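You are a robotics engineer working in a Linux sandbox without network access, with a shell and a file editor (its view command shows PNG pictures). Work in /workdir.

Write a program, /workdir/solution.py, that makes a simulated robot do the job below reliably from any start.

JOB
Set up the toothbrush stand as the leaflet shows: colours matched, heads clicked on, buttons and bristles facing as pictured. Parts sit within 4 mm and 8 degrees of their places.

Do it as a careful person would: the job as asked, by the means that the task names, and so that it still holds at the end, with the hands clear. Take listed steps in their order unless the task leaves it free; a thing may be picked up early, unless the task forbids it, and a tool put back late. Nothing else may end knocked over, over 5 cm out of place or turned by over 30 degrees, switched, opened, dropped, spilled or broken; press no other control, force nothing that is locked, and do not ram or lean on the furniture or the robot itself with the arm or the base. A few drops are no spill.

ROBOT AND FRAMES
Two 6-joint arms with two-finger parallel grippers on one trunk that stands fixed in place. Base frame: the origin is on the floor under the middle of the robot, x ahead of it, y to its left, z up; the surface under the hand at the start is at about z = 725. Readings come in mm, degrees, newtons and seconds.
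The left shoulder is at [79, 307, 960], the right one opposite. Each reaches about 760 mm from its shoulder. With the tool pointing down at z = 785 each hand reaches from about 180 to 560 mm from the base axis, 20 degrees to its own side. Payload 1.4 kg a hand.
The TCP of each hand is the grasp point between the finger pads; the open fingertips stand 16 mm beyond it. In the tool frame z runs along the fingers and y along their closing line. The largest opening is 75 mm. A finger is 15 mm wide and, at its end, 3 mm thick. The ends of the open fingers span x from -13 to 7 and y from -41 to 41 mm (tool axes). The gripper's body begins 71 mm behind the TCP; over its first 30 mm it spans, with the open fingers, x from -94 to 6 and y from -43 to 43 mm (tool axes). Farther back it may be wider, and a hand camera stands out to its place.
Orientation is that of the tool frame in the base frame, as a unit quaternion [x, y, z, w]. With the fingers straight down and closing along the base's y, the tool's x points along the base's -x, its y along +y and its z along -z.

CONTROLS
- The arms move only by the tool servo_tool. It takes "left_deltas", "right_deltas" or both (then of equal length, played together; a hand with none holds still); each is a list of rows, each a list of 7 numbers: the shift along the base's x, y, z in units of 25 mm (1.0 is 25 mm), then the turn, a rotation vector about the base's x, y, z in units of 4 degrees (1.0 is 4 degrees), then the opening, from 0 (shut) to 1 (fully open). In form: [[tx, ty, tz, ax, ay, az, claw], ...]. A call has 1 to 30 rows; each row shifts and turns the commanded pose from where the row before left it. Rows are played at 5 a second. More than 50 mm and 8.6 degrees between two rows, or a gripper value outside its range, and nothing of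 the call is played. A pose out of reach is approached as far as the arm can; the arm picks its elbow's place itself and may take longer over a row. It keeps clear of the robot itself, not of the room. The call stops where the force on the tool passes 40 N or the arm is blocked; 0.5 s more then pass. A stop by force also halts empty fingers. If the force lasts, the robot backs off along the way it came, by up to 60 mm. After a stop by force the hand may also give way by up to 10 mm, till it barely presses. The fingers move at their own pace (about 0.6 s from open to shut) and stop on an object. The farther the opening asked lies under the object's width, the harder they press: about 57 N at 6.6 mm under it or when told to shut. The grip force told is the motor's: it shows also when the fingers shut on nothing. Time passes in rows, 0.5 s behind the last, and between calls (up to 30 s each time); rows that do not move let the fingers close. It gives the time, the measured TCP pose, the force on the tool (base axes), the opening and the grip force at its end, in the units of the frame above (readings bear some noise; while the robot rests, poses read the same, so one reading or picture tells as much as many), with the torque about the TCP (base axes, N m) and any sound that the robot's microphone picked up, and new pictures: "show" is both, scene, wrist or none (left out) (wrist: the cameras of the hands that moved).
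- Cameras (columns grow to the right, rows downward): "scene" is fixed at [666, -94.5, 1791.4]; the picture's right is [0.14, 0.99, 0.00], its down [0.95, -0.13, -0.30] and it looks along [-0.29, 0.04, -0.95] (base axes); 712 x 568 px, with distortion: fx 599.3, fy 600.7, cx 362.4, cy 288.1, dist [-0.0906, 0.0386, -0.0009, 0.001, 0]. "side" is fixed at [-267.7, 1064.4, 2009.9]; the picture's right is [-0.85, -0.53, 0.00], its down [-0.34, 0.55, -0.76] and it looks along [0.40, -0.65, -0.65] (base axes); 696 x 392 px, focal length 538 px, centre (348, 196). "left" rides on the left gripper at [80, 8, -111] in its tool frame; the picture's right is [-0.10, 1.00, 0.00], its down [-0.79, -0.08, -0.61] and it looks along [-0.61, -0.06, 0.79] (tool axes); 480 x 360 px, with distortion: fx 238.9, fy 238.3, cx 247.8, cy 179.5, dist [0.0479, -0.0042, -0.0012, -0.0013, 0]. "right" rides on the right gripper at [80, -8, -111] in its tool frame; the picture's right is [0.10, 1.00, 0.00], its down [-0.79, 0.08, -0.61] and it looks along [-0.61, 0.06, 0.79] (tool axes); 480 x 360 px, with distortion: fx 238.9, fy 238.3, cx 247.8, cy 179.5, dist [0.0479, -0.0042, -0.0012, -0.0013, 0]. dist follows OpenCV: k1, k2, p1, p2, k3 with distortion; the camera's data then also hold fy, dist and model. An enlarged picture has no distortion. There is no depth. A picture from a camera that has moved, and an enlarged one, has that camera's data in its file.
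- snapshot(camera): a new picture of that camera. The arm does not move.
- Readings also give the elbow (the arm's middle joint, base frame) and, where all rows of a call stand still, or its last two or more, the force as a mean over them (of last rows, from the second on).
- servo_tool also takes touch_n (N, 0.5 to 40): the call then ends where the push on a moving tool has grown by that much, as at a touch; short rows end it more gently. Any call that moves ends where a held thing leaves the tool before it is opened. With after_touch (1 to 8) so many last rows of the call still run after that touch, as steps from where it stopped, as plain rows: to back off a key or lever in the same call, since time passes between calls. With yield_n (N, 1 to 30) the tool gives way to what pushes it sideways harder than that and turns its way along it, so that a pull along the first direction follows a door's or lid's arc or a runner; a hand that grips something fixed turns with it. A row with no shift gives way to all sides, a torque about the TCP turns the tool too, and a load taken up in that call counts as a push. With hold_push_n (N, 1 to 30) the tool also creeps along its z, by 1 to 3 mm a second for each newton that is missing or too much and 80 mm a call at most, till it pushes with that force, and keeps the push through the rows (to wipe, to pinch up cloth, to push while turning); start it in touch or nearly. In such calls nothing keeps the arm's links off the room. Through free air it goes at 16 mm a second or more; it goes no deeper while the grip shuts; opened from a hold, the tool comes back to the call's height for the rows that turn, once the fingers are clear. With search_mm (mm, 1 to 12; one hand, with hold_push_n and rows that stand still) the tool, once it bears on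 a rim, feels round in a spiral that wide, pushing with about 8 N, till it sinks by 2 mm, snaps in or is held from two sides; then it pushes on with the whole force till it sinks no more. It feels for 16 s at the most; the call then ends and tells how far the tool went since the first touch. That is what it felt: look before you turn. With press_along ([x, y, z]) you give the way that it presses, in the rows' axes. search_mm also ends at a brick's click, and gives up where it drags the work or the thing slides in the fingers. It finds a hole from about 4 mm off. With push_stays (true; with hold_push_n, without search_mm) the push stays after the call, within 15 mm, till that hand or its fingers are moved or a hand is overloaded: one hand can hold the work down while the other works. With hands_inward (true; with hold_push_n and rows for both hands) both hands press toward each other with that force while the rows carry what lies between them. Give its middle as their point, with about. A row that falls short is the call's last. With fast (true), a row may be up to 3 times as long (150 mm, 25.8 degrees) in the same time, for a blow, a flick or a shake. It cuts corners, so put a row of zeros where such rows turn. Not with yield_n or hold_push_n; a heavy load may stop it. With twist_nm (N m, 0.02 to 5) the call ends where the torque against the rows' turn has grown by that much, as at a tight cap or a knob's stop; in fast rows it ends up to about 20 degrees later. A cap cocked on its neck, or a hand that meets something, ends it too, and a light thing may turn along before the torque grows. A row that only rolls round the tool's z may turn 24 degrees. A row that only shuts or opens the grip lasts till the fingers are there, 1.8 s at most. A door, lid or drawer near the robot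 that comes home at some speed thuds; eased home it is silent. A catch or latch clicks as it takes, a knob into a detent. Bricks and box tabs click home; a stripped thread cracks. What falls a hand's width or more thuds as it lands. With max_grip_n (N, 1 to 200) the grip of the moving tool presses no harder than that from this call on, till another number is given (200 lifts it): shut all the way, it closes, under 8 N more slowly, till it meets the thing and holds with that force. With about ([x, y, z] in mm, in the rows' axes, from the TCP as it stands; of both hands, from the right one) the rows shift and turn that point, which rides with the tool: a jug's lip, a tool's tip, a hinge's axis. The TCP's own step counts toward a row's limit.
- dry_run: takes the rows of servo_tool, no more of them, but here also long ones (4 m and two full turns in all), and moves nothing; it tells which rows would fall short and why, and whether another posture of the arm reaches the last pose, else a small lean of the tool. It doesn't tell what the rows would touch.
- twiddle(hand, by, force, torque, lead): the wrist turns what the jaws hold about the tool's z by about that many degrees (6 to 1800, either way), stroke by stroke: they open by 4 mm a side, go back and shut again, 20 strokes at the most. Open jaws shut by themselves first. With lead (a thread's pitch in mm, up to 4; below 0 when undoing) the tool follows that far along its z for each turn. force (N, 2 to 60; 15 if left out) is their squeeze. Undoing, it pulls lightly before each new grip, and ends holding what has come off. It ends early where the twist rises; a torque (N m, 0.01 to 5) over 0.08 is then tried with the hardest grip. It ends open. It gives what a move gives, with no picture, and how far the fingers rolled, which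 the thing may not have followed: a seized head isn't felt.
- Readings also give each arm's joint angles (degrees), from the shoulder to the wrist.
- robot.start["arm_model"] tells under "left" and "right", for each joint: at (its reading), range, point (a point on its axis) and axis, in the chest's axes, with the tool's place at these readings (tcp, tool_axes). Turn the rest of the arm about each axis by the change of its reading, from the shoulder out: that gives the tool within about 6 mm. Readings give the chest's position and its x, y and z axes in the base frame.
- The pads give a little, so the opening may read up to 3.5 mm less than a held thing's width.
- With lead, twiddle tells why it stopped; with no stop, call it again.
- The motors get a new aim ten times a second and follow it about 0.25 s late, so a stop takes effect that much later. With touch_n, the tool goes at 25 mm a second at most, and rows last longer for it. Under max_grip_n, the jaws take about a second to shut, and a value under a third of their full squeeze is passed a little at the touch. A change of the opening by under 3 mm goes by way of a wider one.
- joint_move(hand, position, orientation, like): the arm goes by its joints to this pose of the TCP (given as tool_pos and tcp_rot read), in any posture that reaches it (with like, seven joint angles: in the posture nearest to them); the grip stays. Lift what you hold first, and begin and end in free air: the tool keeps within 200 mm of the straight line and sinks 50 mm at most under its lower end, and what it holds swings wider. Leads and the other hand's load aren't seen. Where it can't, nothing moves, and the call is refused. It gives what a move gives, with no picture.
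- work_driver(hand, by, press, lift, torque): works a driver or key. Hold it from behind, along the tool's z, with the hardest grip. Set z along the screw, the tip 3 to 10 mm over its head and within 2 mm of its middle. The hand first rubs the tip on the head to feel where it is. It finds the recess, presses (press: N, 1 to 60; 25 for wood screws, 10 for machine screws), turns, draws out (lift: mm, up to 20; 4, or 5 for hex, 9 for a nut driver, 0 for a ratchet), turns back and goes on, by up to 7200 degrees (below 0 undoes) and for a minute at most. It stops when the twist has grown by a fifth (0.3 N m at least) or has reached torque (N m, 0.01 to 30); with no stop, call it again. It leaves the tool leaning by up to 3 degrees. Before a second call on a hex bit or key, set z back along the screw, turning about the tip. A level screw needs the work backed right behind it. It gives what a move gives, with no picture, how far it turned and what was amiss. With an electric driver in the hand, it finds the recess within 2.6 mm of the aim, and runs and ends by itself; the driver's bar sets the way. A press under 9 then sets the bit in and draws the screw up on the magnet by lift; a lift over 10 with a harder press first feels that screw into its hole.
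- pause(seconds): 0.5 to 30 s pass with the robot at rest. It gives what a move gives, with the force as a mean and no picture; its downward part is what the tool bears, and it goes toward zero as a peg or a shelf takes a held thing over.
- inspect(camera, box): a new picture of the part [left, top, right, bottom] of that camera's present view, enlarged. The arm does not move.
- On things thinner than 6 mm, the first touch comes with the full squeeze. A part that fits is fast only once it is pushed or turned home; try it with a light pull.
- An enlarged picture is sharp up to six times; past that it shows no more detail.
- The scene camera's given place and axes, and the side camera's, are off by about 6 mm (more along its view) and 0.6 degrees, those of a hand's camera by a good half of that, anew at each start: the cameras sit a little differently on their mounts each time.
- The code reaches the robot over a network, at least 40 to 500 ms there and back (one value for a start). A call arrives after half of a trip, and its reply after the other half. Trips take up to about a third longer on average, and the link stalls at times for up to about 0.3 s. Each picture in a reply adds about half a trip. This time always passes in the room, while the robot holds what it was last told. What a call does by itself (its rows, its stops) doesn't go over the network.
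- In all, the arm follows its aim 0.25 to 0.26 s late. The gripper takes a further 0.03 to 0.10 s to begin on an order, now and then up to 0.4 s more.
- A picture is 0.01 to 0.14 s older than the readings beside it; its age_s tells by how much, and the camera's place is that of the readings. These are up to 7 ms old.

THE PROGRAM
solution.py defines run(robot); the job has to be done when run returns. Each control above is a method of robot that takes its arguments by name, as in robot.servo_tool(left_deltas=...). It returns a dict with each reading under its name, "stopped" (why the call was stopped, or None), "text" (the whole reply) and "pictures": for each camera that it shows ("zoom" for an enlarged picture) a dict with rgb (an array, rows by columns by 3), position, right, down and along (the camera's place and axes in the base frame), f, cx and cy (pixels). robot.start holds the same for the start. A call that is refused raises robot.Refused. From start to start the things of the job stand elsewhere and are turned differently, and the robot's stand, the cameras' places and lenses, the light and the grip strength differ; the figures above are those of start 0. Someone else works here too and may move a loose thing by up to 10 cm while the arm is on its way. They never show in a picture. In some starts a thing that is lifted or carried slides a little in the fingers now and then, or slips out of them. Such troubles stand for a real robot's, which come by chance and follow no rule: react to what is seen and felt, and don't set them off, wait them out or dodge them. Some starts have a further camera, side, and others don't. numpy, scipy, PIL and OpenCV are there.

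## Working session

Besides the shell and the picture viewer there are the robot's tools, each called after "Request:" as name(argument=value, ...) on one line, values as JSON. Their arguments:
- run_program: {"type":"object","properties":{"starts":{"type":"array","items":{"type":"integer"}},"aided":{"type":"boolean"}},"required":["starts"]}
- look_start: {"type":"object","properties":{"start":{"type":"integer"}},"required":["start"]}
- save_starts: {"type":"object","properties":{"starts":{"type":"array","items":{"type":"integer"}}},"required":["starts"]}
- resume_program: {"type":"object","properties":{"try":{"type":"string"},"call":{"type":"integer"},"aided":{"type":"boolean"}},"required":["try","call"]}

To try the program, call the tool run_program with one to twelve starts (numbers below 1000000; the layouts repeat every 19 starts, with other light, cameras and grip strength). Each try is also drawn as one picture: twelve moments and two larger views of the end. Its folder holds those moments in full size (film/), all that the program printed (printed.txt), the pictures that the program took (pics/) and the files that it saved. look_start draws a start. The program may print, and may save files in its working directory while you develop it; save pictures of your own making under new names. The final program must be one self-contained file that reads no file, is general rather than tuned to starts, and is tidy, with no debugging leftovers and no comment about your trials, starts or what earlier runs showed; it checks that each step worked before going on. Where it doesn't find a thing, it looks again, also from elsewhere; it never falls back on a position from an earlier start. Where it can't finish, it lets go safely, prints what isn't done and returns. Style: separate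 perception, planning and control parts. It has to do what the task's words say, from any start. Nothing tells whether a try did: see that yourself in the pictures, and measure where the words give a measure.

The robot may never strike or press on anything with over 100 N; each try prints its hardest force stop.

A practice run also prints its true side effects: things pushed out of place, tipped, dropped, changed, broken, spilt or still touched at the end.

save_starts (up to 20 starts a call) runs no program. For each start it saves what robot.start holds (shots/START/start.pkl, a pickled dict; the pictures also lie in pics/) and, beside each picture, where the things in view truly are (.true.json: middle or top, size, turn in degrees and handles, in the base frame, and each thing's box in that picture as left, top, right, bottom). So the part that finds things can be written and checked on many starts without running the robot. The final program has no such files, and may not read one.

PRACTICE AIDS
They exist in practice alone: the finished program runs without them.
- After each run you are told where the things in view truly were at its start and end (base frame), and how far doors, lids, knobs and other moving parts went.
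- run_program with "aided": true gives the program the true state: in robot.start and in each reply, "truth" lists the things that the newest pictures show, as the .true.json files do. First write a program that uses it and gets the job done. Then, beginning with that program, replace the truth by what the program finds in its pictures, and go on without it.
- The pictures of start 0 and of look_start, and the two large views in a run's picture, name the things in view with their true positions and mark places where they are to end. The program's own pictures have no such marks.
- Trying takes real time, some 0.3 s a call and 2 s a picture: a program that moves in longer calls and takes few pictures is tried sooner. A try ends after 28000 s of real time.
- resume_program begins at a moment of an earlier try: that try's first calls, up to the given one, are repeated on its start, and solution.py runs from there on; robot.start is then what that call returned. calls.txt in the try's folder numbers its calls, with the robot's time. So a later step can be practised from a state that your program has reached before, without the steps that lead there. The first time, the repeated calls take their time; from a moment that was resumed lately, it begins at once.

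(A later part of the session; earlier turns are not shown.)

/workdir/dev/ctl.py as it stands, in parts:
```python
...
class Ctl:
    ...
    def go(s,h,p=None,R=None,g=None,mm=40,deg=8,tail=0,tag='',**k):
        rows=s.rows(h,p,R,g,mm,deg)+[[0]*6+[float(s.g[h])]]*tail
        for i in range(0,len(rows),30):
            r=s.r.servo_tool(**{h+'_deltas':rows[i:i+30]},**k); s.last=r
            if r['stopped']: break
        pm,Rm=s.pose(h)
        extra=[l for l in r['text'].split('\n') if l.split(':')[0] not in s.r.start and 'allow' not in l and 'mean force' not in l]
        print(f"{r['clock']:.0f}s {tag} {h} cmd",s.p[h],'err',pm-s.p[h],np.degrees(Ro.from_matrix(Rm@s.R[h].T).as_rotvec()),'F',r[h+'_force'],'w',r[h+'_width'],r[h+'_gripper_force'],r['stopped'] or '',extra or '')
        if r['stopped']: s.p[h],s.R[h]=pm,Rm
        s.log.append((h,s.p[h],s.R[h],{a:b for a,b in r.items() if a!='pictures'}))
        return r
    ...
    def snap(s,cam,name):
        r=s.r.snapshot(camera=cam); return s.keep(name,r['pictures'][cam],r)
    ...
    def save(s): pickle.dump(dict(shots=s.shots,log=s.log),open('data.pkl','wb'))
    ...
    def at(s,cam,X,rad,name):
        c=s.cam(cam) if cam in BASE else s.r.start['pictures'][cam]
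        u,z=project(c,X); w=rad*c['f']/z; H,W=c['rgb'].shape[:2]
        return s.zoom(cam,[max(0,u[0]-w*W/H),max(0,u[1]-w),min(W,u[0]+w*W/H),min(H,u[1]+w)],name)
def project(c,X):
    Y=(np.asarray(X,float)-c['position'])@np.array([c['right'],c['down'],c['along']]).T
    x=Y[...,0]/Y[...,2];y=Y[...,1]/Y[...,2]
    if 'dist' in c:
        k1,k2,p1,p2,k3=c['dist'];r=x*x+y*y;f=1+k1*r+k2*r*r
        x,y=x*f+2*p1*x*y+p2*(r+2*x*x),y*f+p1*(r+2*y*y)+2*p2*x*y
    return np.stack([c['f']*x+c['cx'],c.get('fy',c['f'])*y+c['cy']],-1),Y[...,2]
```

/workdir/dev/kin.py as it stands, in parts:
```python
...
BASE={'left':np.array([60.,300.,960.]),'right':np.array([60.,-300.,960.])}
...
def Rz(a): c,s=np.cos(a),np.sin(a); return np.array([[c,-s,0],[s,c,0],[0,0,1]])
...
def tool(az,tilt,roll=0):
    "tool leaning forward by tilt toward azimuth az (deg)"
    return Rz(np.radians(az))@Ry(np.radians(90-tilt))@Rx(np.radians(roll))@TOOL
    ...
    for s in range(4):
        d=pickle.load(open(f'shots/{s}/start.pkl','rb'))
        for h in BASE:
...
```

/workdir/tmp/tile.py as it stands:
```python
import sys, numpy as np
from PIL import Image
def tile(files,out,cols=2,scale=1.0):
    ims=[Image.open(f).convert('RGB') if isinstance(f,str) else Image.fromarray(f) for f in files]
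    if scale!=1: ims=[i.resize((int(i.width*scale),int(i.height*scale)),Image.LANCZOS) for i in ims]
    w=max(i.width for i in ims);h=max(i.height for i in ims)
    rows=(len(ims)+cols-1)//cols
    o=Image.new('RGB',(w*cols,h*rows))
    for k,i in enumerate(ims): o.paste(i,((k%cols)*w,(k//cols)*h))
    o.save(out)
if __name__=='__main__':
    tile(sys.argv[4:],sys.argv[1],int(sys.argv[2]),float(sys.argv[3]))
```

View /workdir/tmp/a.png

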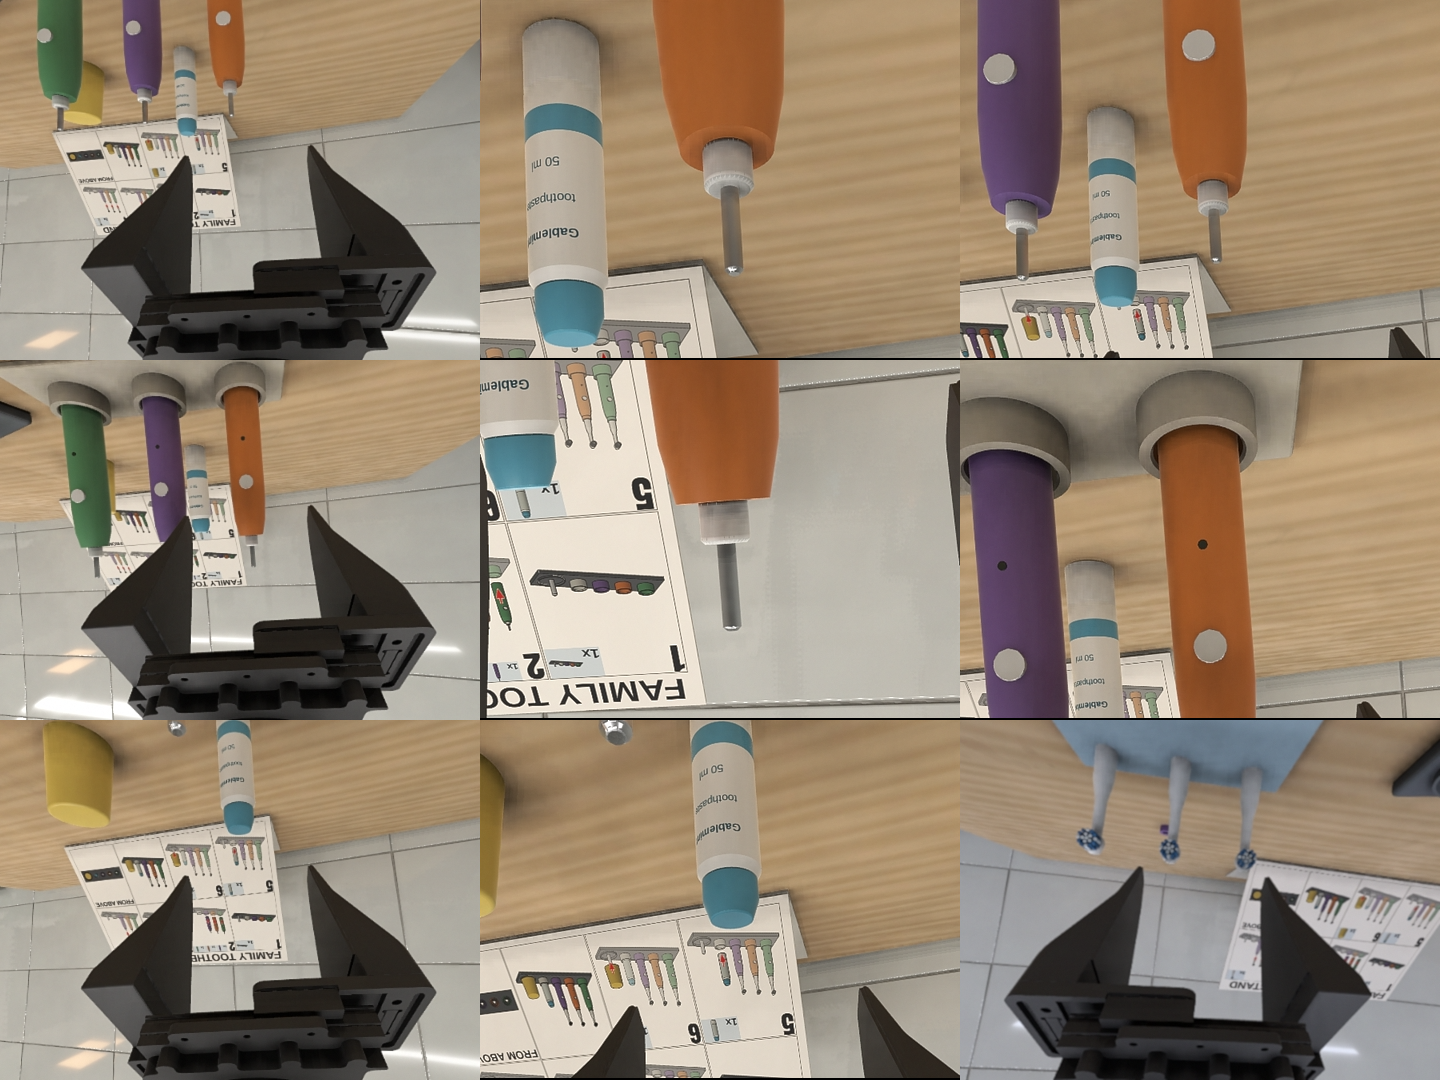

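View /workdir/tmp/b.png

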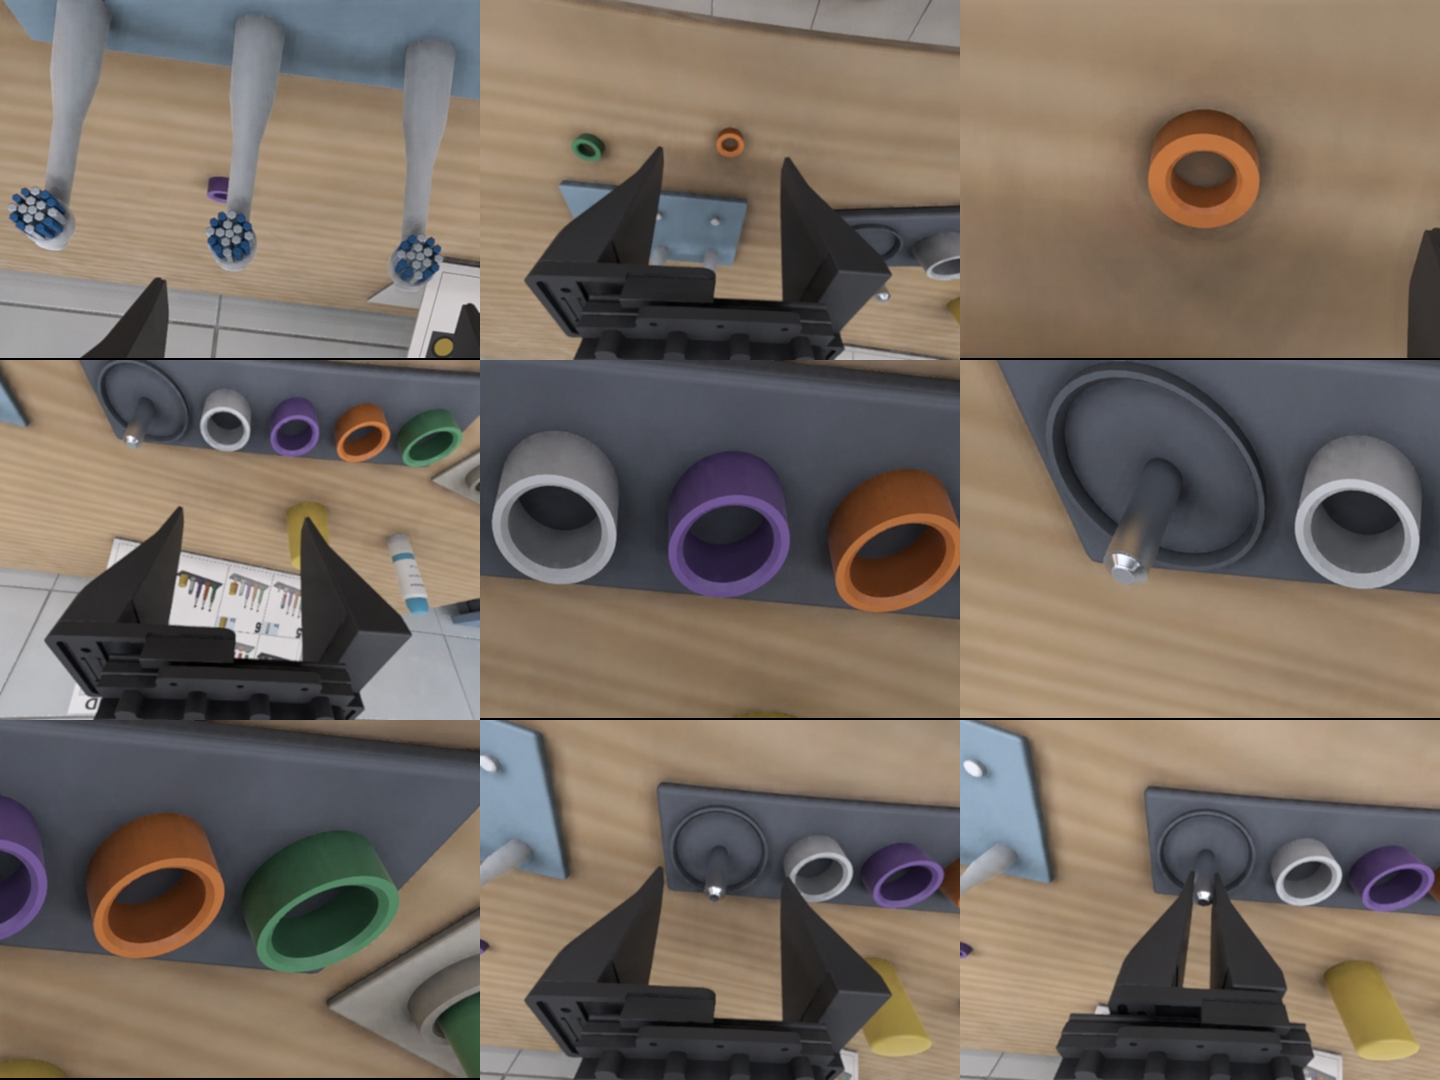

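```bash
cd /workdir; cat > tmp/plan.py <<'E'
import sys; sys.path.insert(0,'dev')
from ctl import *
import cv2, json
from tile import tile
ims=[]
sc=0.55
for s in range(19):
    d=pickle.load(open(f'shots/{s}/start.pkl','rb'))
    xs=np.arange(1000,100,-1/sc); ys=np.arange(640,-640,-1/sc)
    X=np.stack(np.broadcast_arrays(xs[:,None],ys[None,:],725.),-1)
    c=d['pictures']['scene']; u,z=project(c,X)
    im=cv2.remap(c['rgb'],u[...,0].astype('f4'),u[...,1].astype('f4'),cv2.INTER_LINEAR)
    P=lambda p:(int((640-p[1])*sc),int((1000-p[0])*sc))
    seen={}
    for cam in ('scene','left','right','side'):
        for th in json.load(open(f'shots/{s}/pics/000_{cam}.true.json'))['things']: seen[th['name'],tuple(th['centre'])]=th
    for th in seen.values():
        a=np.radians(th['yaw']);ex=np.array([np.cos(a),np.sin(a)]);ey=np.array([-ex[1],ex[0]]);cc=np.array(th['centre'][:2])
        if th['size'][0]>60:
            cv2.polylines(im,[np.array([P(cc+i*ex*th['size'][0]/2+j*ey*th['size'][1]/2) for i,j in((1,1),(1,-1),(-1,-1),(-1,1))])],True,(255,0,0),1)
            cv2.line(im,P(cc),P(cc-ey*70),(255,0,0),2)
        else: cv2.circle(im,P(cc),int(th['size'][0]/2*sc)+1,(255,0,255),2)
        if th['name']=='leaflet': print(s,th['centre'],th['yaw'])
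    for h in BASE:
        for r in (480,600,700): cv2.circle(im,P(BASE[h]),int(r*sc),(0,0,255) if h=='left' else (0,255,255),1)
    cv2.putText(im,str(s),(10,40),0,1.3,(255,0,0),3)
    ims.append(im)
for k in range(0,19,6): tile(ims[k:k+6],f'tmp/p{k//6}.png',2)
E
python3 tmp/plan.py
```

```text
6 [686.0, 18.0, 858.0] -85.0
10 [735.0, -174.0, 858.0] -86.0
```

View /workdir/tmp/p0.png

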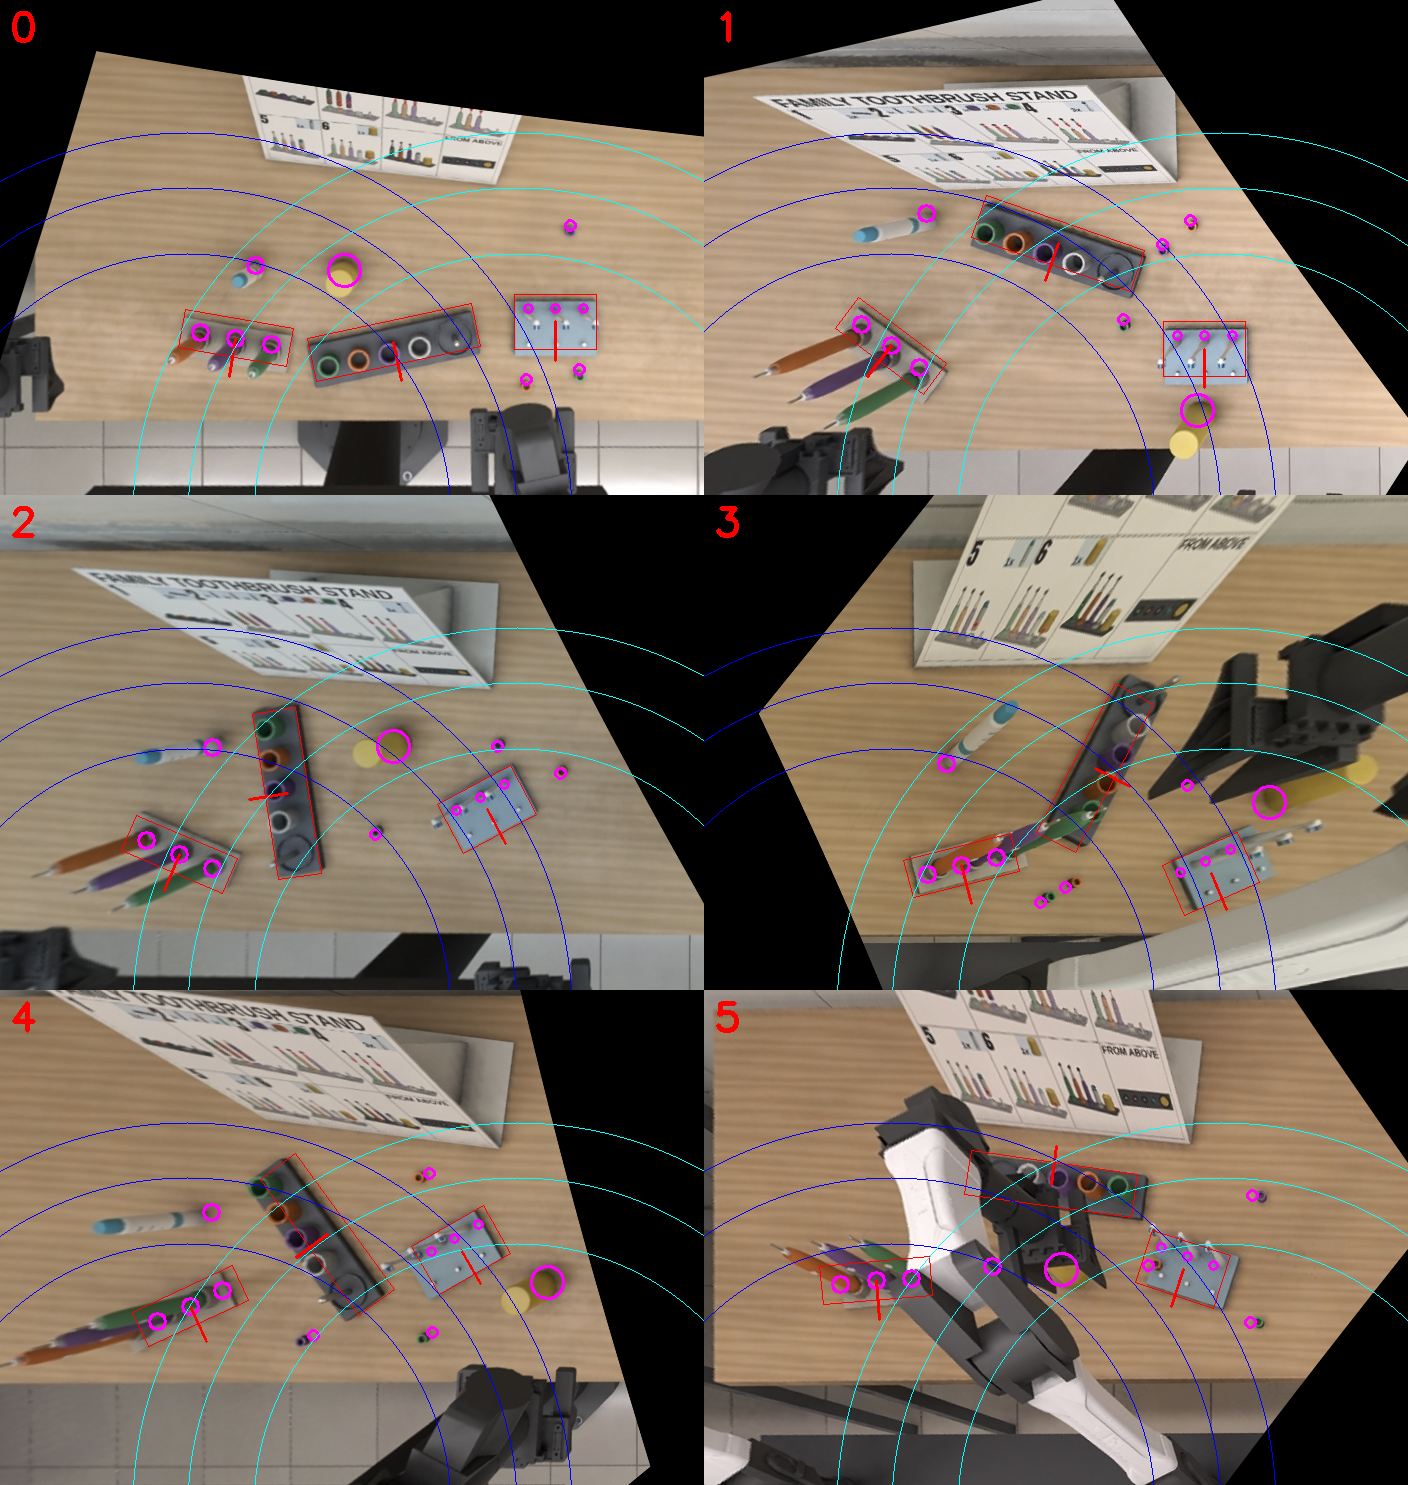

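View /workdir/tmp/p1.png

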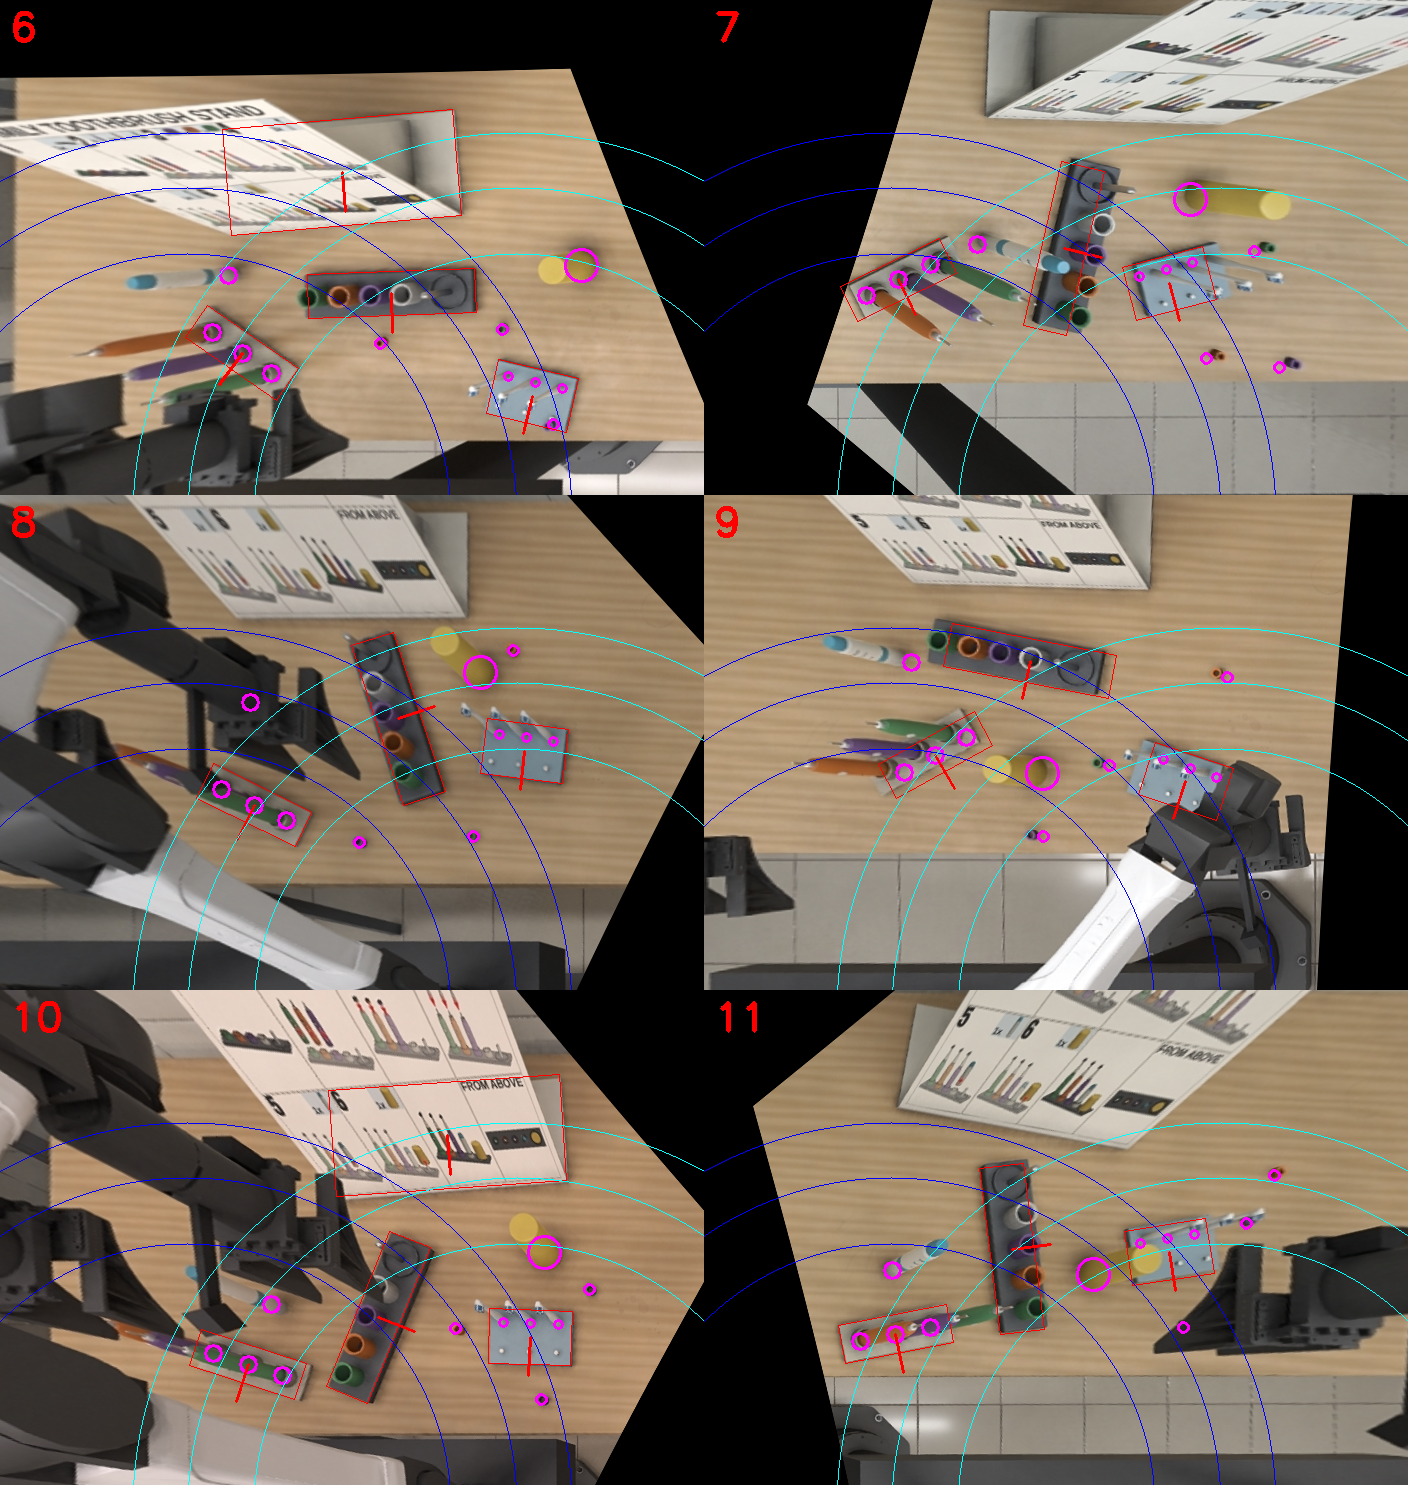

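View /workdir/tmp/p2.png

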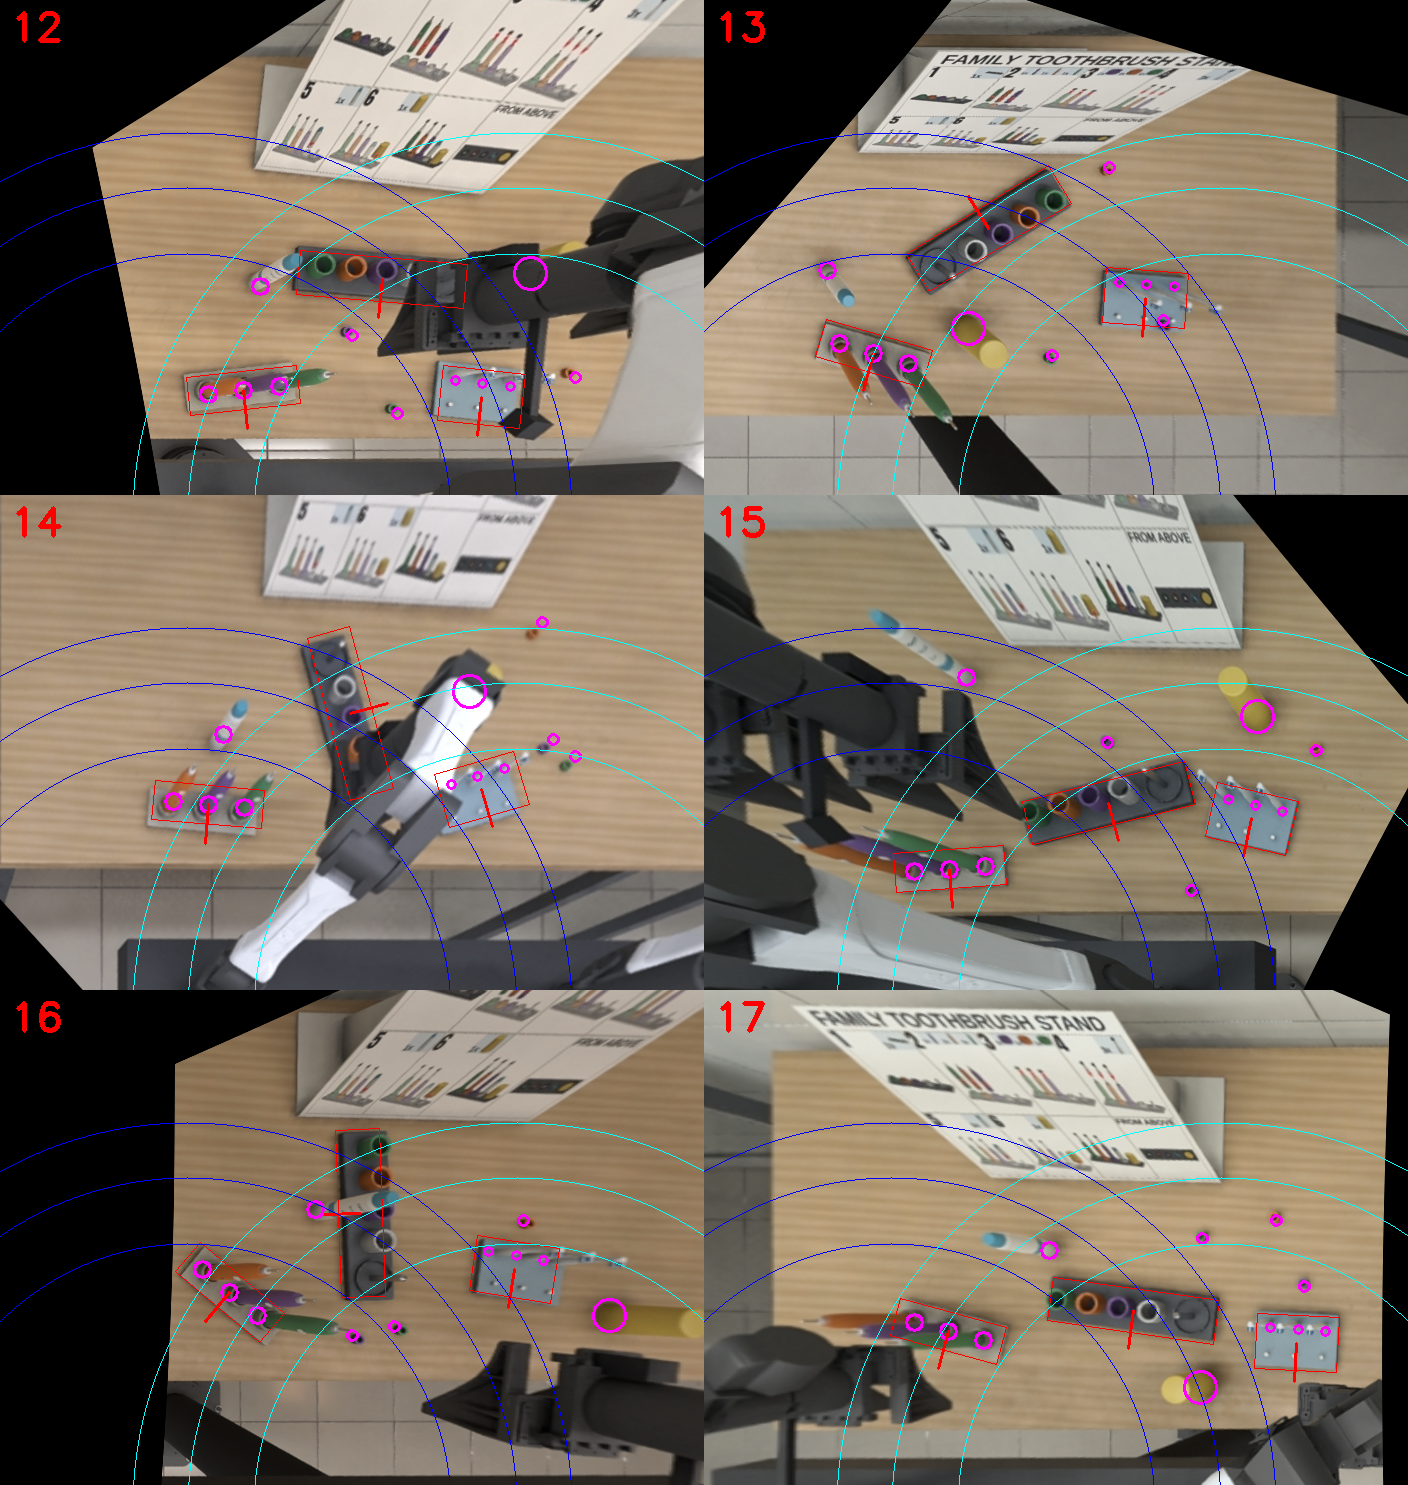

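```bash
cd /workdir; cat > tmp/q.py <<'E'
import sys; sys.path.insert(0,'dev')
from ctl import *
import json
c={k:np.array(v) for k,v in json.load(open('runs/002_start10/pics/009_zoom.json')).items()}
def bp(u,v,z):
    d=c['along']+c['right']*(u-c['cx'])/c['f']+c['down']*(v-c['cy'])/c['f']; return c['position']+d*(z-c['position'][2])/d[2]
R=Rz(np.radians(-22))
for n,u,v,z in [('g',113,313,760),('o',226,306,760),('p',336,299,760),('w',447,292,760),('peg',580,248,785),('dish',575,314,742),('c1',48,410,737),('c2',664,368,737),('c3',51,301,737),('c4',638,264,737),('gl',75,314,760),('gr',153,312,760)]:
    print(n,R.T@(bp(u,v,z)-[405,-48,0]))
E
python3 tmp/q.py
cat > solution.py <<'E'
import sys; sys.path.insert(0,'/workdir/dev')
from ctl import *
def run(robot):
    c=Ctl(robot); print(time.strftime('%X'))
    try: job(c)
    finally: c.save(); print(time.strftime('%X'))
def job(c):
    T=c.r.start['truth']; T=T['things'] if isinstance(T,dict) else T
    st=[t for t in T if t['name']=='toothbrush stand'][0]
    x,y=st['centre'][:2]; yaw=st['yaw']; e=Rz(np.radians(yaw))[:,0]
    if x==548: # start 7: carry the stand by a socket
        P=np.array([x,y,0])+e*-20+[0,0,752]; az=yaw
        c.go('left',[400,150,1000]); c.go('left',P+[0,0,150],tool(az,25)); c.snap('left','a')
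        c.go('left',P,mm=25); c.snap('left','b'); c.go('left',g=0,tail=3)
        c.go('left',P+[0,0,25],mm=8,tail=3); c.snap('left','c'); c.at('scene',[x,y,745],160,'s1')
        c.go('left',P+[0,0,50],mm=8,tail=3); c.at('scene',[x,y,745],160,'s2');print(c.last['text'])
        c.go('left',P+[-60,0,50],tool(az-35,15),mm=8,deg=3,tail=3);c.at('scene',[x,y,745],160,'s3')
        c.go('left',P+[-60,0,0],mm=8,tail=3);c.go('left',g=1,tail=3); c.go('left',P+[-60,0,200]); c.snap('scene','s4')
    elif x==603: # start 14: does the hand camera meet the table?
        c.go('right',[500,-520,950],tool(-20,20)); c.go('right',[680,-470,860],tool(-15,65)); c.snap('scene','s0')
        c.go('right',[680,-470,735],mm=5,touch_n=4); c.at('scene',[640,-470,760],140,'s1'); c.at('side',[640,-470,760],140,'s2'); c.snap('right','a');print(c.last['text'])
        c.go('right',[680,-470,860])
    else:
        c.go('right',[330,-330,950],tool(0,50)); c.snap('scene','s0'); c.at('scene',[280,-330,1000],200,'s1')
        c.go('right',None,tool(0,0),g=0,tail=2); c.at('scene',[330,-330,1020],150,'s2'); c.snap('right','a'); c.at('right',[330,-330,950],30,'b')
        c.go('right',None,tool(60,0),g=1,tail=2); c.at('scene',[330,-330,1020],150,'s3')
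        c.go('right',None,tool(-90,0),g=1,tail=2); c.at('scene',[330,-330,1020],150,'s4')
        c.at('scene',[330,-330,970],50,'s5')
E
```

```text
g [-114.6  -12.6  760. ]
o [-60.4 -13.1 760. ]
p [ -7.2 -13.4 760. ]
w [ 46.8 -13.7 760. ]
peg [110.  -16.2 785. ]
dish [110.4 -16.5 742. ]
c1 [-147.7  -52.1  737. ]
c2 [148.1 -53.2 737. ]
c3 [-147.2   24.1  737. ]
c4 [149.6  22.3 737. ]
gl [-132.8  -11.5  760. ]
gr [-95.5 -13.8 760. ]
```

```bash
cd /workdir; sed -i 's/e\*-20/e*-7/' solution.py
```

```text
(no output)
```

Request:
run_program(starts=[7,14,15], aided=true)

```text
start 7: the program ran to its end; ended at 28 s after 17 calls; force stops 0; side effects: none; picture: runs/006_start7/film.png
truly, at the start (base frame, mm): toothbrush stand middle [548.0, -15.0, 755.0], turned -13.0 degrees; toothbrush handle middle [520.0, 228.0, 805.0], turned -64.0 degrees; marker ring middle [542.0, -360.0, 729.0], turned 139.0 degrees; toothbrush handle middle [463.0, 345.0, 805.0], turned -64.0 degrees; marker ring middle [348.0, -273.0, 729.0], turned 151.0 degrees; toothbrush handle middle [491.0, 286.0, 805.0], turned -64.0 degrees; marker ring middle [332.0, -407.0, 729.0], turned 139.0 degrees; toothpaste dispenser middle [556.0, 143.0, 783.0], turned -124.0 degrees; rinsing beaker middle [637.0, -245.0, 763.0], turned -31.0 degrees; brush head middle [497.0, -152.0, 768.0], turned -75.0 degrees; brush head middle [510.0, -200.0, 768.0], turned -75.0 degrees; brush head middle [522.0, -248.0, 768.0], turned -75.0 degrees; brush head rack middle [485.0, -206.0, 736.0], turned -75.0 degrees; handle holder middle [491.0, 286.0, 735.0], turned -64.0 degrees
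truly, at the end (base frame, mm): toothbrush stand middle [479.0, 4.0, 755.0], turned -45.0 degrees; toothbrush handle middle [520.0, 228.0, 805.0], turned -64.0 degrees; marker ring middle [542.0, -360.0, 729.0], turned 139.0 degrees; toothbrush handle middle [463.0, 345.0, 805.0], turned -64.0 degrees; marker ring middle [348.0, -273.0, 729.0], turned 151.0 degrees; toothbrush handle middle [491.0, 286.0, 805.0], turned -64.0 degrees; marker ring middle [332.0, -407.0, 729.0], turned 139.0 degrees; toothpaste dispenser middle [556.0, 143.0, 783.0], turned -124.0 degrees; rinsing beaker middle [637.0, -245.0, 763.0], turned -31.0 degrees; brush head middle [497.0, -152.0, 768.0], turned -75.0 degrees; brush head middle [510.0, -200.0, 768.0], turned -75.0 degrees; brush head middle [522.0, -248.0, 768.0], turned -75.0 degrees; brush head rack middle [485.0, -206.0, 736.0], turned -75.0 degrees; handle holder middle [491.0, 286.0, 735.0], turned -64.0 degrees; leaflet middle [868.0, -69.0, 858.0], turned -92.0 degrees
18:24:22
2s  left cmd [ 400.  150. 1000.] err [-9.  16.9  0.8] [-0.6 -0.1 -0.2] F [-1.4, 0.3, -0.4] w 75.0 0.0  ['left hand out of reach, approached as far as the arm can: row 8 (row 8: joint 4 at its end (1 is at the shoulder); short by 20.0 mm and 0.0 degrees)']
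4s  left cmd [541.2 -13.4 902. ] err [-11.1  17.9   2.8] [-0.2 -0.3  0.1] F [-2.0, 1.6, 0.6] w 75.0 0.1  
7s  left cmd [541.2 -13.4 752. ] err [-9.5 18.3  3.5] [-0.2 -0.3  0. ] F [-2.3, 1.2, 0.8] w 75.0 0.0  
10s  left cmd [541.2 -13.4 752. ] err [-9.9  9.8  6.4] [-1.5 -0.4 -1. ] F [-0.6, -1.5, 1.4] w 37.6 56.2  
12s  left cmd [541.2 -13.4 777. ] err [-14.7  13.8 -16.9] [-0.5  0.6 -0.7] F [1.0, -0.8, -4.1] w 37.1 55.9  
16s  left cmd [541.2 -13.4 802. ] err [-27.4  25.4 -32. ] [ 2.   4.4 -0.5] F [-0.2, -1.1, -6.0] w 37.1 55.7  
clock: 15.5
left_tool_pos: [513.8, 12.0, 770.0]
left_tcp_rot: [0.117, 0.977, -0.013, 0.176]
left_force: [-0.2, -1.1, -6.0]
left_mean force: [0.72, -0.68, -5.98]
left_moment: [-0.01, 0.07, -0.05]
left_width: 37.1
left_gripper_force: 55.7
left_joint angles: [33.3, 63.2, 0.0, 56.1, 41.7, 97.6, 18.3]
left_elbow: [271.9, 160.1, 1081.6]
right_tool_pos: [344.9, -190.9, 971.9]
right_tcp_rot: [0.001, 1.0, -0.004, -0.004]
right_force: [-0.7, 0.5, -0.5]
right_mean force: [0.11, -0.08, 0.04]
right_moment: [0.01, 0.03, -0.01]
right_width: 75.2
right_gripper_force: 0.1
right_joint angles: [18.5, 16.9, 0.0, 87.0, 76.7, 90.3, 18.6]
right_elbow: [151.2, -267.9, 1215.4]
left joints allow a turn about the tool's z of: [140.0, -100.0]
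chest position: [-0.0, -0.1, 960.1]
chest axes: [[1.0, 0.0, -0.0001], [0.0, 1.0, 0.0], [0.0001, 0.0, 1.0]]
20s  left cmd [481.2 -13.4 802. ] err [-13.6  29.  -22.4] [1.7 1.5 1.3] F [0.7, 0.1, -6.1] w 37.6 55.1  
24s  left cmd [481.2 -13.4 752. ] err [-16.4  30.2  10.6] [1.5 2.  1.1] F [-2.1, 3.8, 4.3] w 37.5 54.7  
26s  left cmd [481.2 -13.4 752. ] err [-8.3 20.9  6.9] [-0.1 -0.3  0.7] F [-2.5, 0.8, 0.4] w 75.4 0.1  
28s  left cmd [481.2 -13.4 952. ] err [-8.1 19.3 -7.1] [-0.5 -0.9 -0.1] F [-0.7, 0.2, 0.7] w 75.4 0.1  ['left hand out of reach, approached as far as the arm can: row 5 (row 5: joint 4 at its end (1 is at the shoulder); short by 11.0 mm and 0.0 degrees)']
18:24:52

start 14: the program ran to its end; ended at 12 s after 8 calls; force stops 0; side effects: none; picture: runs/006_start14/film.png
truly, at the start (base frame, mm): toothbrush stand middle [603.0, 3.0, 755.0], turned 15.0 degrees; toothbrush handle middle [432.0, 196.0, 805.0], turned -95.0 degrees; marker ring middle [525.0, -407.0, 729.0], turned -18.0 degrees; toothbrush handle middle [443.0, 325.0, 805.0], turned -95.0 degrees; marker ring middle [768.0, -346.0, 729.0], turned 80.0 degrees; toothbrush handle middle [437.0, 261.0, 805.0], turned -95.0 degrees; marker ring middle [556.0, -366.0, 729.0], turned 102.0 degrees; toothpaste dispenser middle [564.0, 234.0, 783.0], turned -67.0 degrees; rinsing beaker middle [642.0, -213.0, 763.0], turned -41.0 degrees; brush head middle [474.0, -181.0, 768.0], turned -74.0 degrees; brush head middle [488.0, -229.0, 768.0], turned -74.0 degrees; brush head middle [502.0, -277.0, 768.0], turned -74.0 degrees; handle holder middle [437.0, 261.0, 735.0], turned -95.0 degrees; brush head rack middle [464.0, -236.0, 736.0], turned -74.0 degrees
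truly, at the end (base frame, mm): toothbrush stand middle [603.0, 3.0, 755.0], turned 15.0 degrees; toothbrush handle middle [432.0, 196.0, 805.0], turned -95.0 degrees; marker ring middle [525.0, -407.0, 729.0], turned -18.0 degrees; toothbrush handle middle [443.0, 325.0, 805.0], turned -95.0 degrees; marker ring middle [768.0, -346.0, 729.0], turned 80.0 degrees; toothbrush handle middle [437.0, 261.0, 805.0], turned -95.0 degrees; marker ring middle [556.0, -366.0, 729.0], turned 102.0 degrees; toothpaste dispenser middle [564.0, 234.0, 783.0], turned -67.0 degrees; rinsing beaker middle [642.0, -213.0, 763.0], turned -41.0 degrees; brush head middle [474.0, -181.0, 768.0], turned -74.0 degrees; brush head middle [488.0, -229.0, 768.0], turned -74.0 degrees; brush head middle [502.0, -277.0, 768.0], turned -74.0 degrees; handle holder middle [437.0, 261.0, 735.0], turned -95.0 degrees; brush head rack middle [464.0, -236.0, 736.0], turned -74.0 degrees
18:24:21
2s  right cmd [ 500. -520.  950.] err [0.3 0.  1.3] [ 0.  -0.5  0.1] F [-3.1, 1.2, -1.4] w 74.9 0.0  
4s  right cmd [ 680. -470.  860.] err [-2.  -1.1  0.8] [-0.   0.3  0.4] F [-0.8, -0.7, -0.5] w 74.9 0.1  
9s  right cmd [ 680. -470.  735.] err [-1.2 -1.2 32.2] [-0.1  0.1  0.2] F [-0.6, 0.3, 0.3] w 74.9 0.0 stopped in row 21 (right hand): the force on the tool changed by as much as was asked; the commanded pose now lies on the row's line, as far along as the tool got ["stopped in row 21 (right hand): the force on the tool changed by as much as was asked; the commanded pose now lies on the row's line, as far along as the tool got"]
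clock: 9.4
left_tool_pos: [319.1, 94.9, 944.8]
left_tcp_rot: [0.002, 1.0, -0.003, -0.001]
left_force: [-0.4, -0.4, 0.8]
left_moment: [0.0, -0.01, -0.01]
left_width: 75.3
left_gripper_force: 0.1
left_joint angles: [34.0, 20.9, 0.0, 87.7, 71.2, 89.7, 33.8]
left_elbow: [152.8, 237.4, 1208.9]
right_tool_pos: [678.8, -471.2, 767.2]
right_tcp_rot: [0.108, 0.837, -0.07, 0.532]
right_force: [-0.6, 0.3, 0.3]
right_moment: [0.0, 0.02, -0.04]
right_width: 74.9
right_gripper_force: 0.0
right_joint angles: [-15.6, 63.4, 0.0, 82.4, -30.7, 89.3, -0.5]
right_elbow: [306.8, -366.8, 1079.4]
right joints allow a turn about the tool's z of: [120.0, -120.0]
chest position: [0.0, 0.0, 960.0]
chest axes: [[1.0, 0.0, 0.0], [0.0, 1.0, 0.0], [0.0, 0.0, 1.0]]
stopped in row 21 (right hand): the force on the tool changed by as much as was asked; the commanded pose now lies on the row's line, as far along as the tool got
12s  right cmd [ 680. -470.  860.] err [ 1.3 -0.1 -5.7] [0.1 0.2 0.2] F [1.5, 0.0, -0.7] w 74.9 0.1  
18:24:34

start 15: the program ran to its end; ended at 17 s after 12 calls; force stops 0; side effects: none; picture: runs/006_start15/film.png
truly, at the start (base frame, mm): toothbrush stand middle [440.0, -96.0, 755.0], turned -76.0 degrees; toothbrush handle middle [324.0, 129.0, 805.0], turned -86.0 degrees; marker ring middle [281.0, -247.0, 729.0], turned 56.0 degrees; toothbrush handle middle [315.0, 258.0, 805.0], turned -86.0 degrees; marker ring middle [535.0, -474.0, 729.0], turned 29.0 degrees; toothbrush handle middle [320.0, 193.0, 805.0], turned -86.0 degrees; marker ring middle [550.0, -94.0, 729.0], turned 98.0 degrees; toothpaste dispenser middle [668.0, 162.0, 783.0], turned -52.0 degrees; rinsing beaker middle [598.0, -366.0, 763.0], turned 63.0 degrees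; brush head middle [447.0, -313.0, 768.0], turned -103.0 degrees; brush head middle [436.0, -362.0, 768.0], turned -103.0 degrees; brush head middle [424.0, -411.0, 768.0], turned -103.0 degrees; handle holder middle [320.0, 193.0, 735.0], turned -86.0 degrees; brush head rack middle [411.0, -356.0, 736.0], turned -103.0 degrees
truly, at the end (base frame, mm): toothbrush stand middle [440.0, -96.0, 755.0], turned -76.0 degrees; toothbrush handle middle [324.0, 129.0, 805.0], turned -86.0 degrees; marker ring middle [281.0, -247.0, 729.0], turned 56.0 degrees; toothbrush handle middle [315.0, 258.0, 805.0], turned -86.0 degrees; marker ring middle [535.0, -474.0, 729.0], turned 29.0 degrees; toothbrush handle middle [320.0, 193.0, 805.0], turned -86.0 degrees; toothpaste dispenser middle [668.0, 162.0, 783.0], turned -52.0 degrees; rinsing beaker middle [598.0, -366.0, 763.0], turned 63.0 degrees; brush head middle [447.0, -313.0, 768.0], turned -103.0 degrees; brush head middle [436.0, -362.0, 768.0], turned -103.0 degrees; brush head middle [424.0, -411.0, 768.0], turned -103.0 degrees; brush head rack middle [411.0, -356.0, 736.0], turned -103.0 degrees; handle holder middle [320.0, 193.0, 735.0], turned -86.0 degrees
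18:24:20
2s  right cmd [ 330. -330.  950.] err [-0.2 -0.8  0.4] [-0.   0.1  0.1] F [0.9, 0.5, 1.2] w 75.0 0.0  
6s  right cmd [ 330. -330.  950.] err [-1.1  0.2 -0.7] [ 0.2 -0.1 -0.2] F [-1.0, 0.6, -0.5] w 0.1 37.6  
10s  right cmd [ 330. -330.  950.] err [-0.7 -1.  -1.2] [ 0.1  0.2 -0.1] F [-0.7, -0.8, -0.5] w 75.1 0.1  
16s  right cmd [ 330. -330.  950.] err [ 0.1  1.3 -0.7] [0.2 0.  0.3] F [-0.7, -0.5, 0.2] w 75.1 0.0  
18:24:43
```

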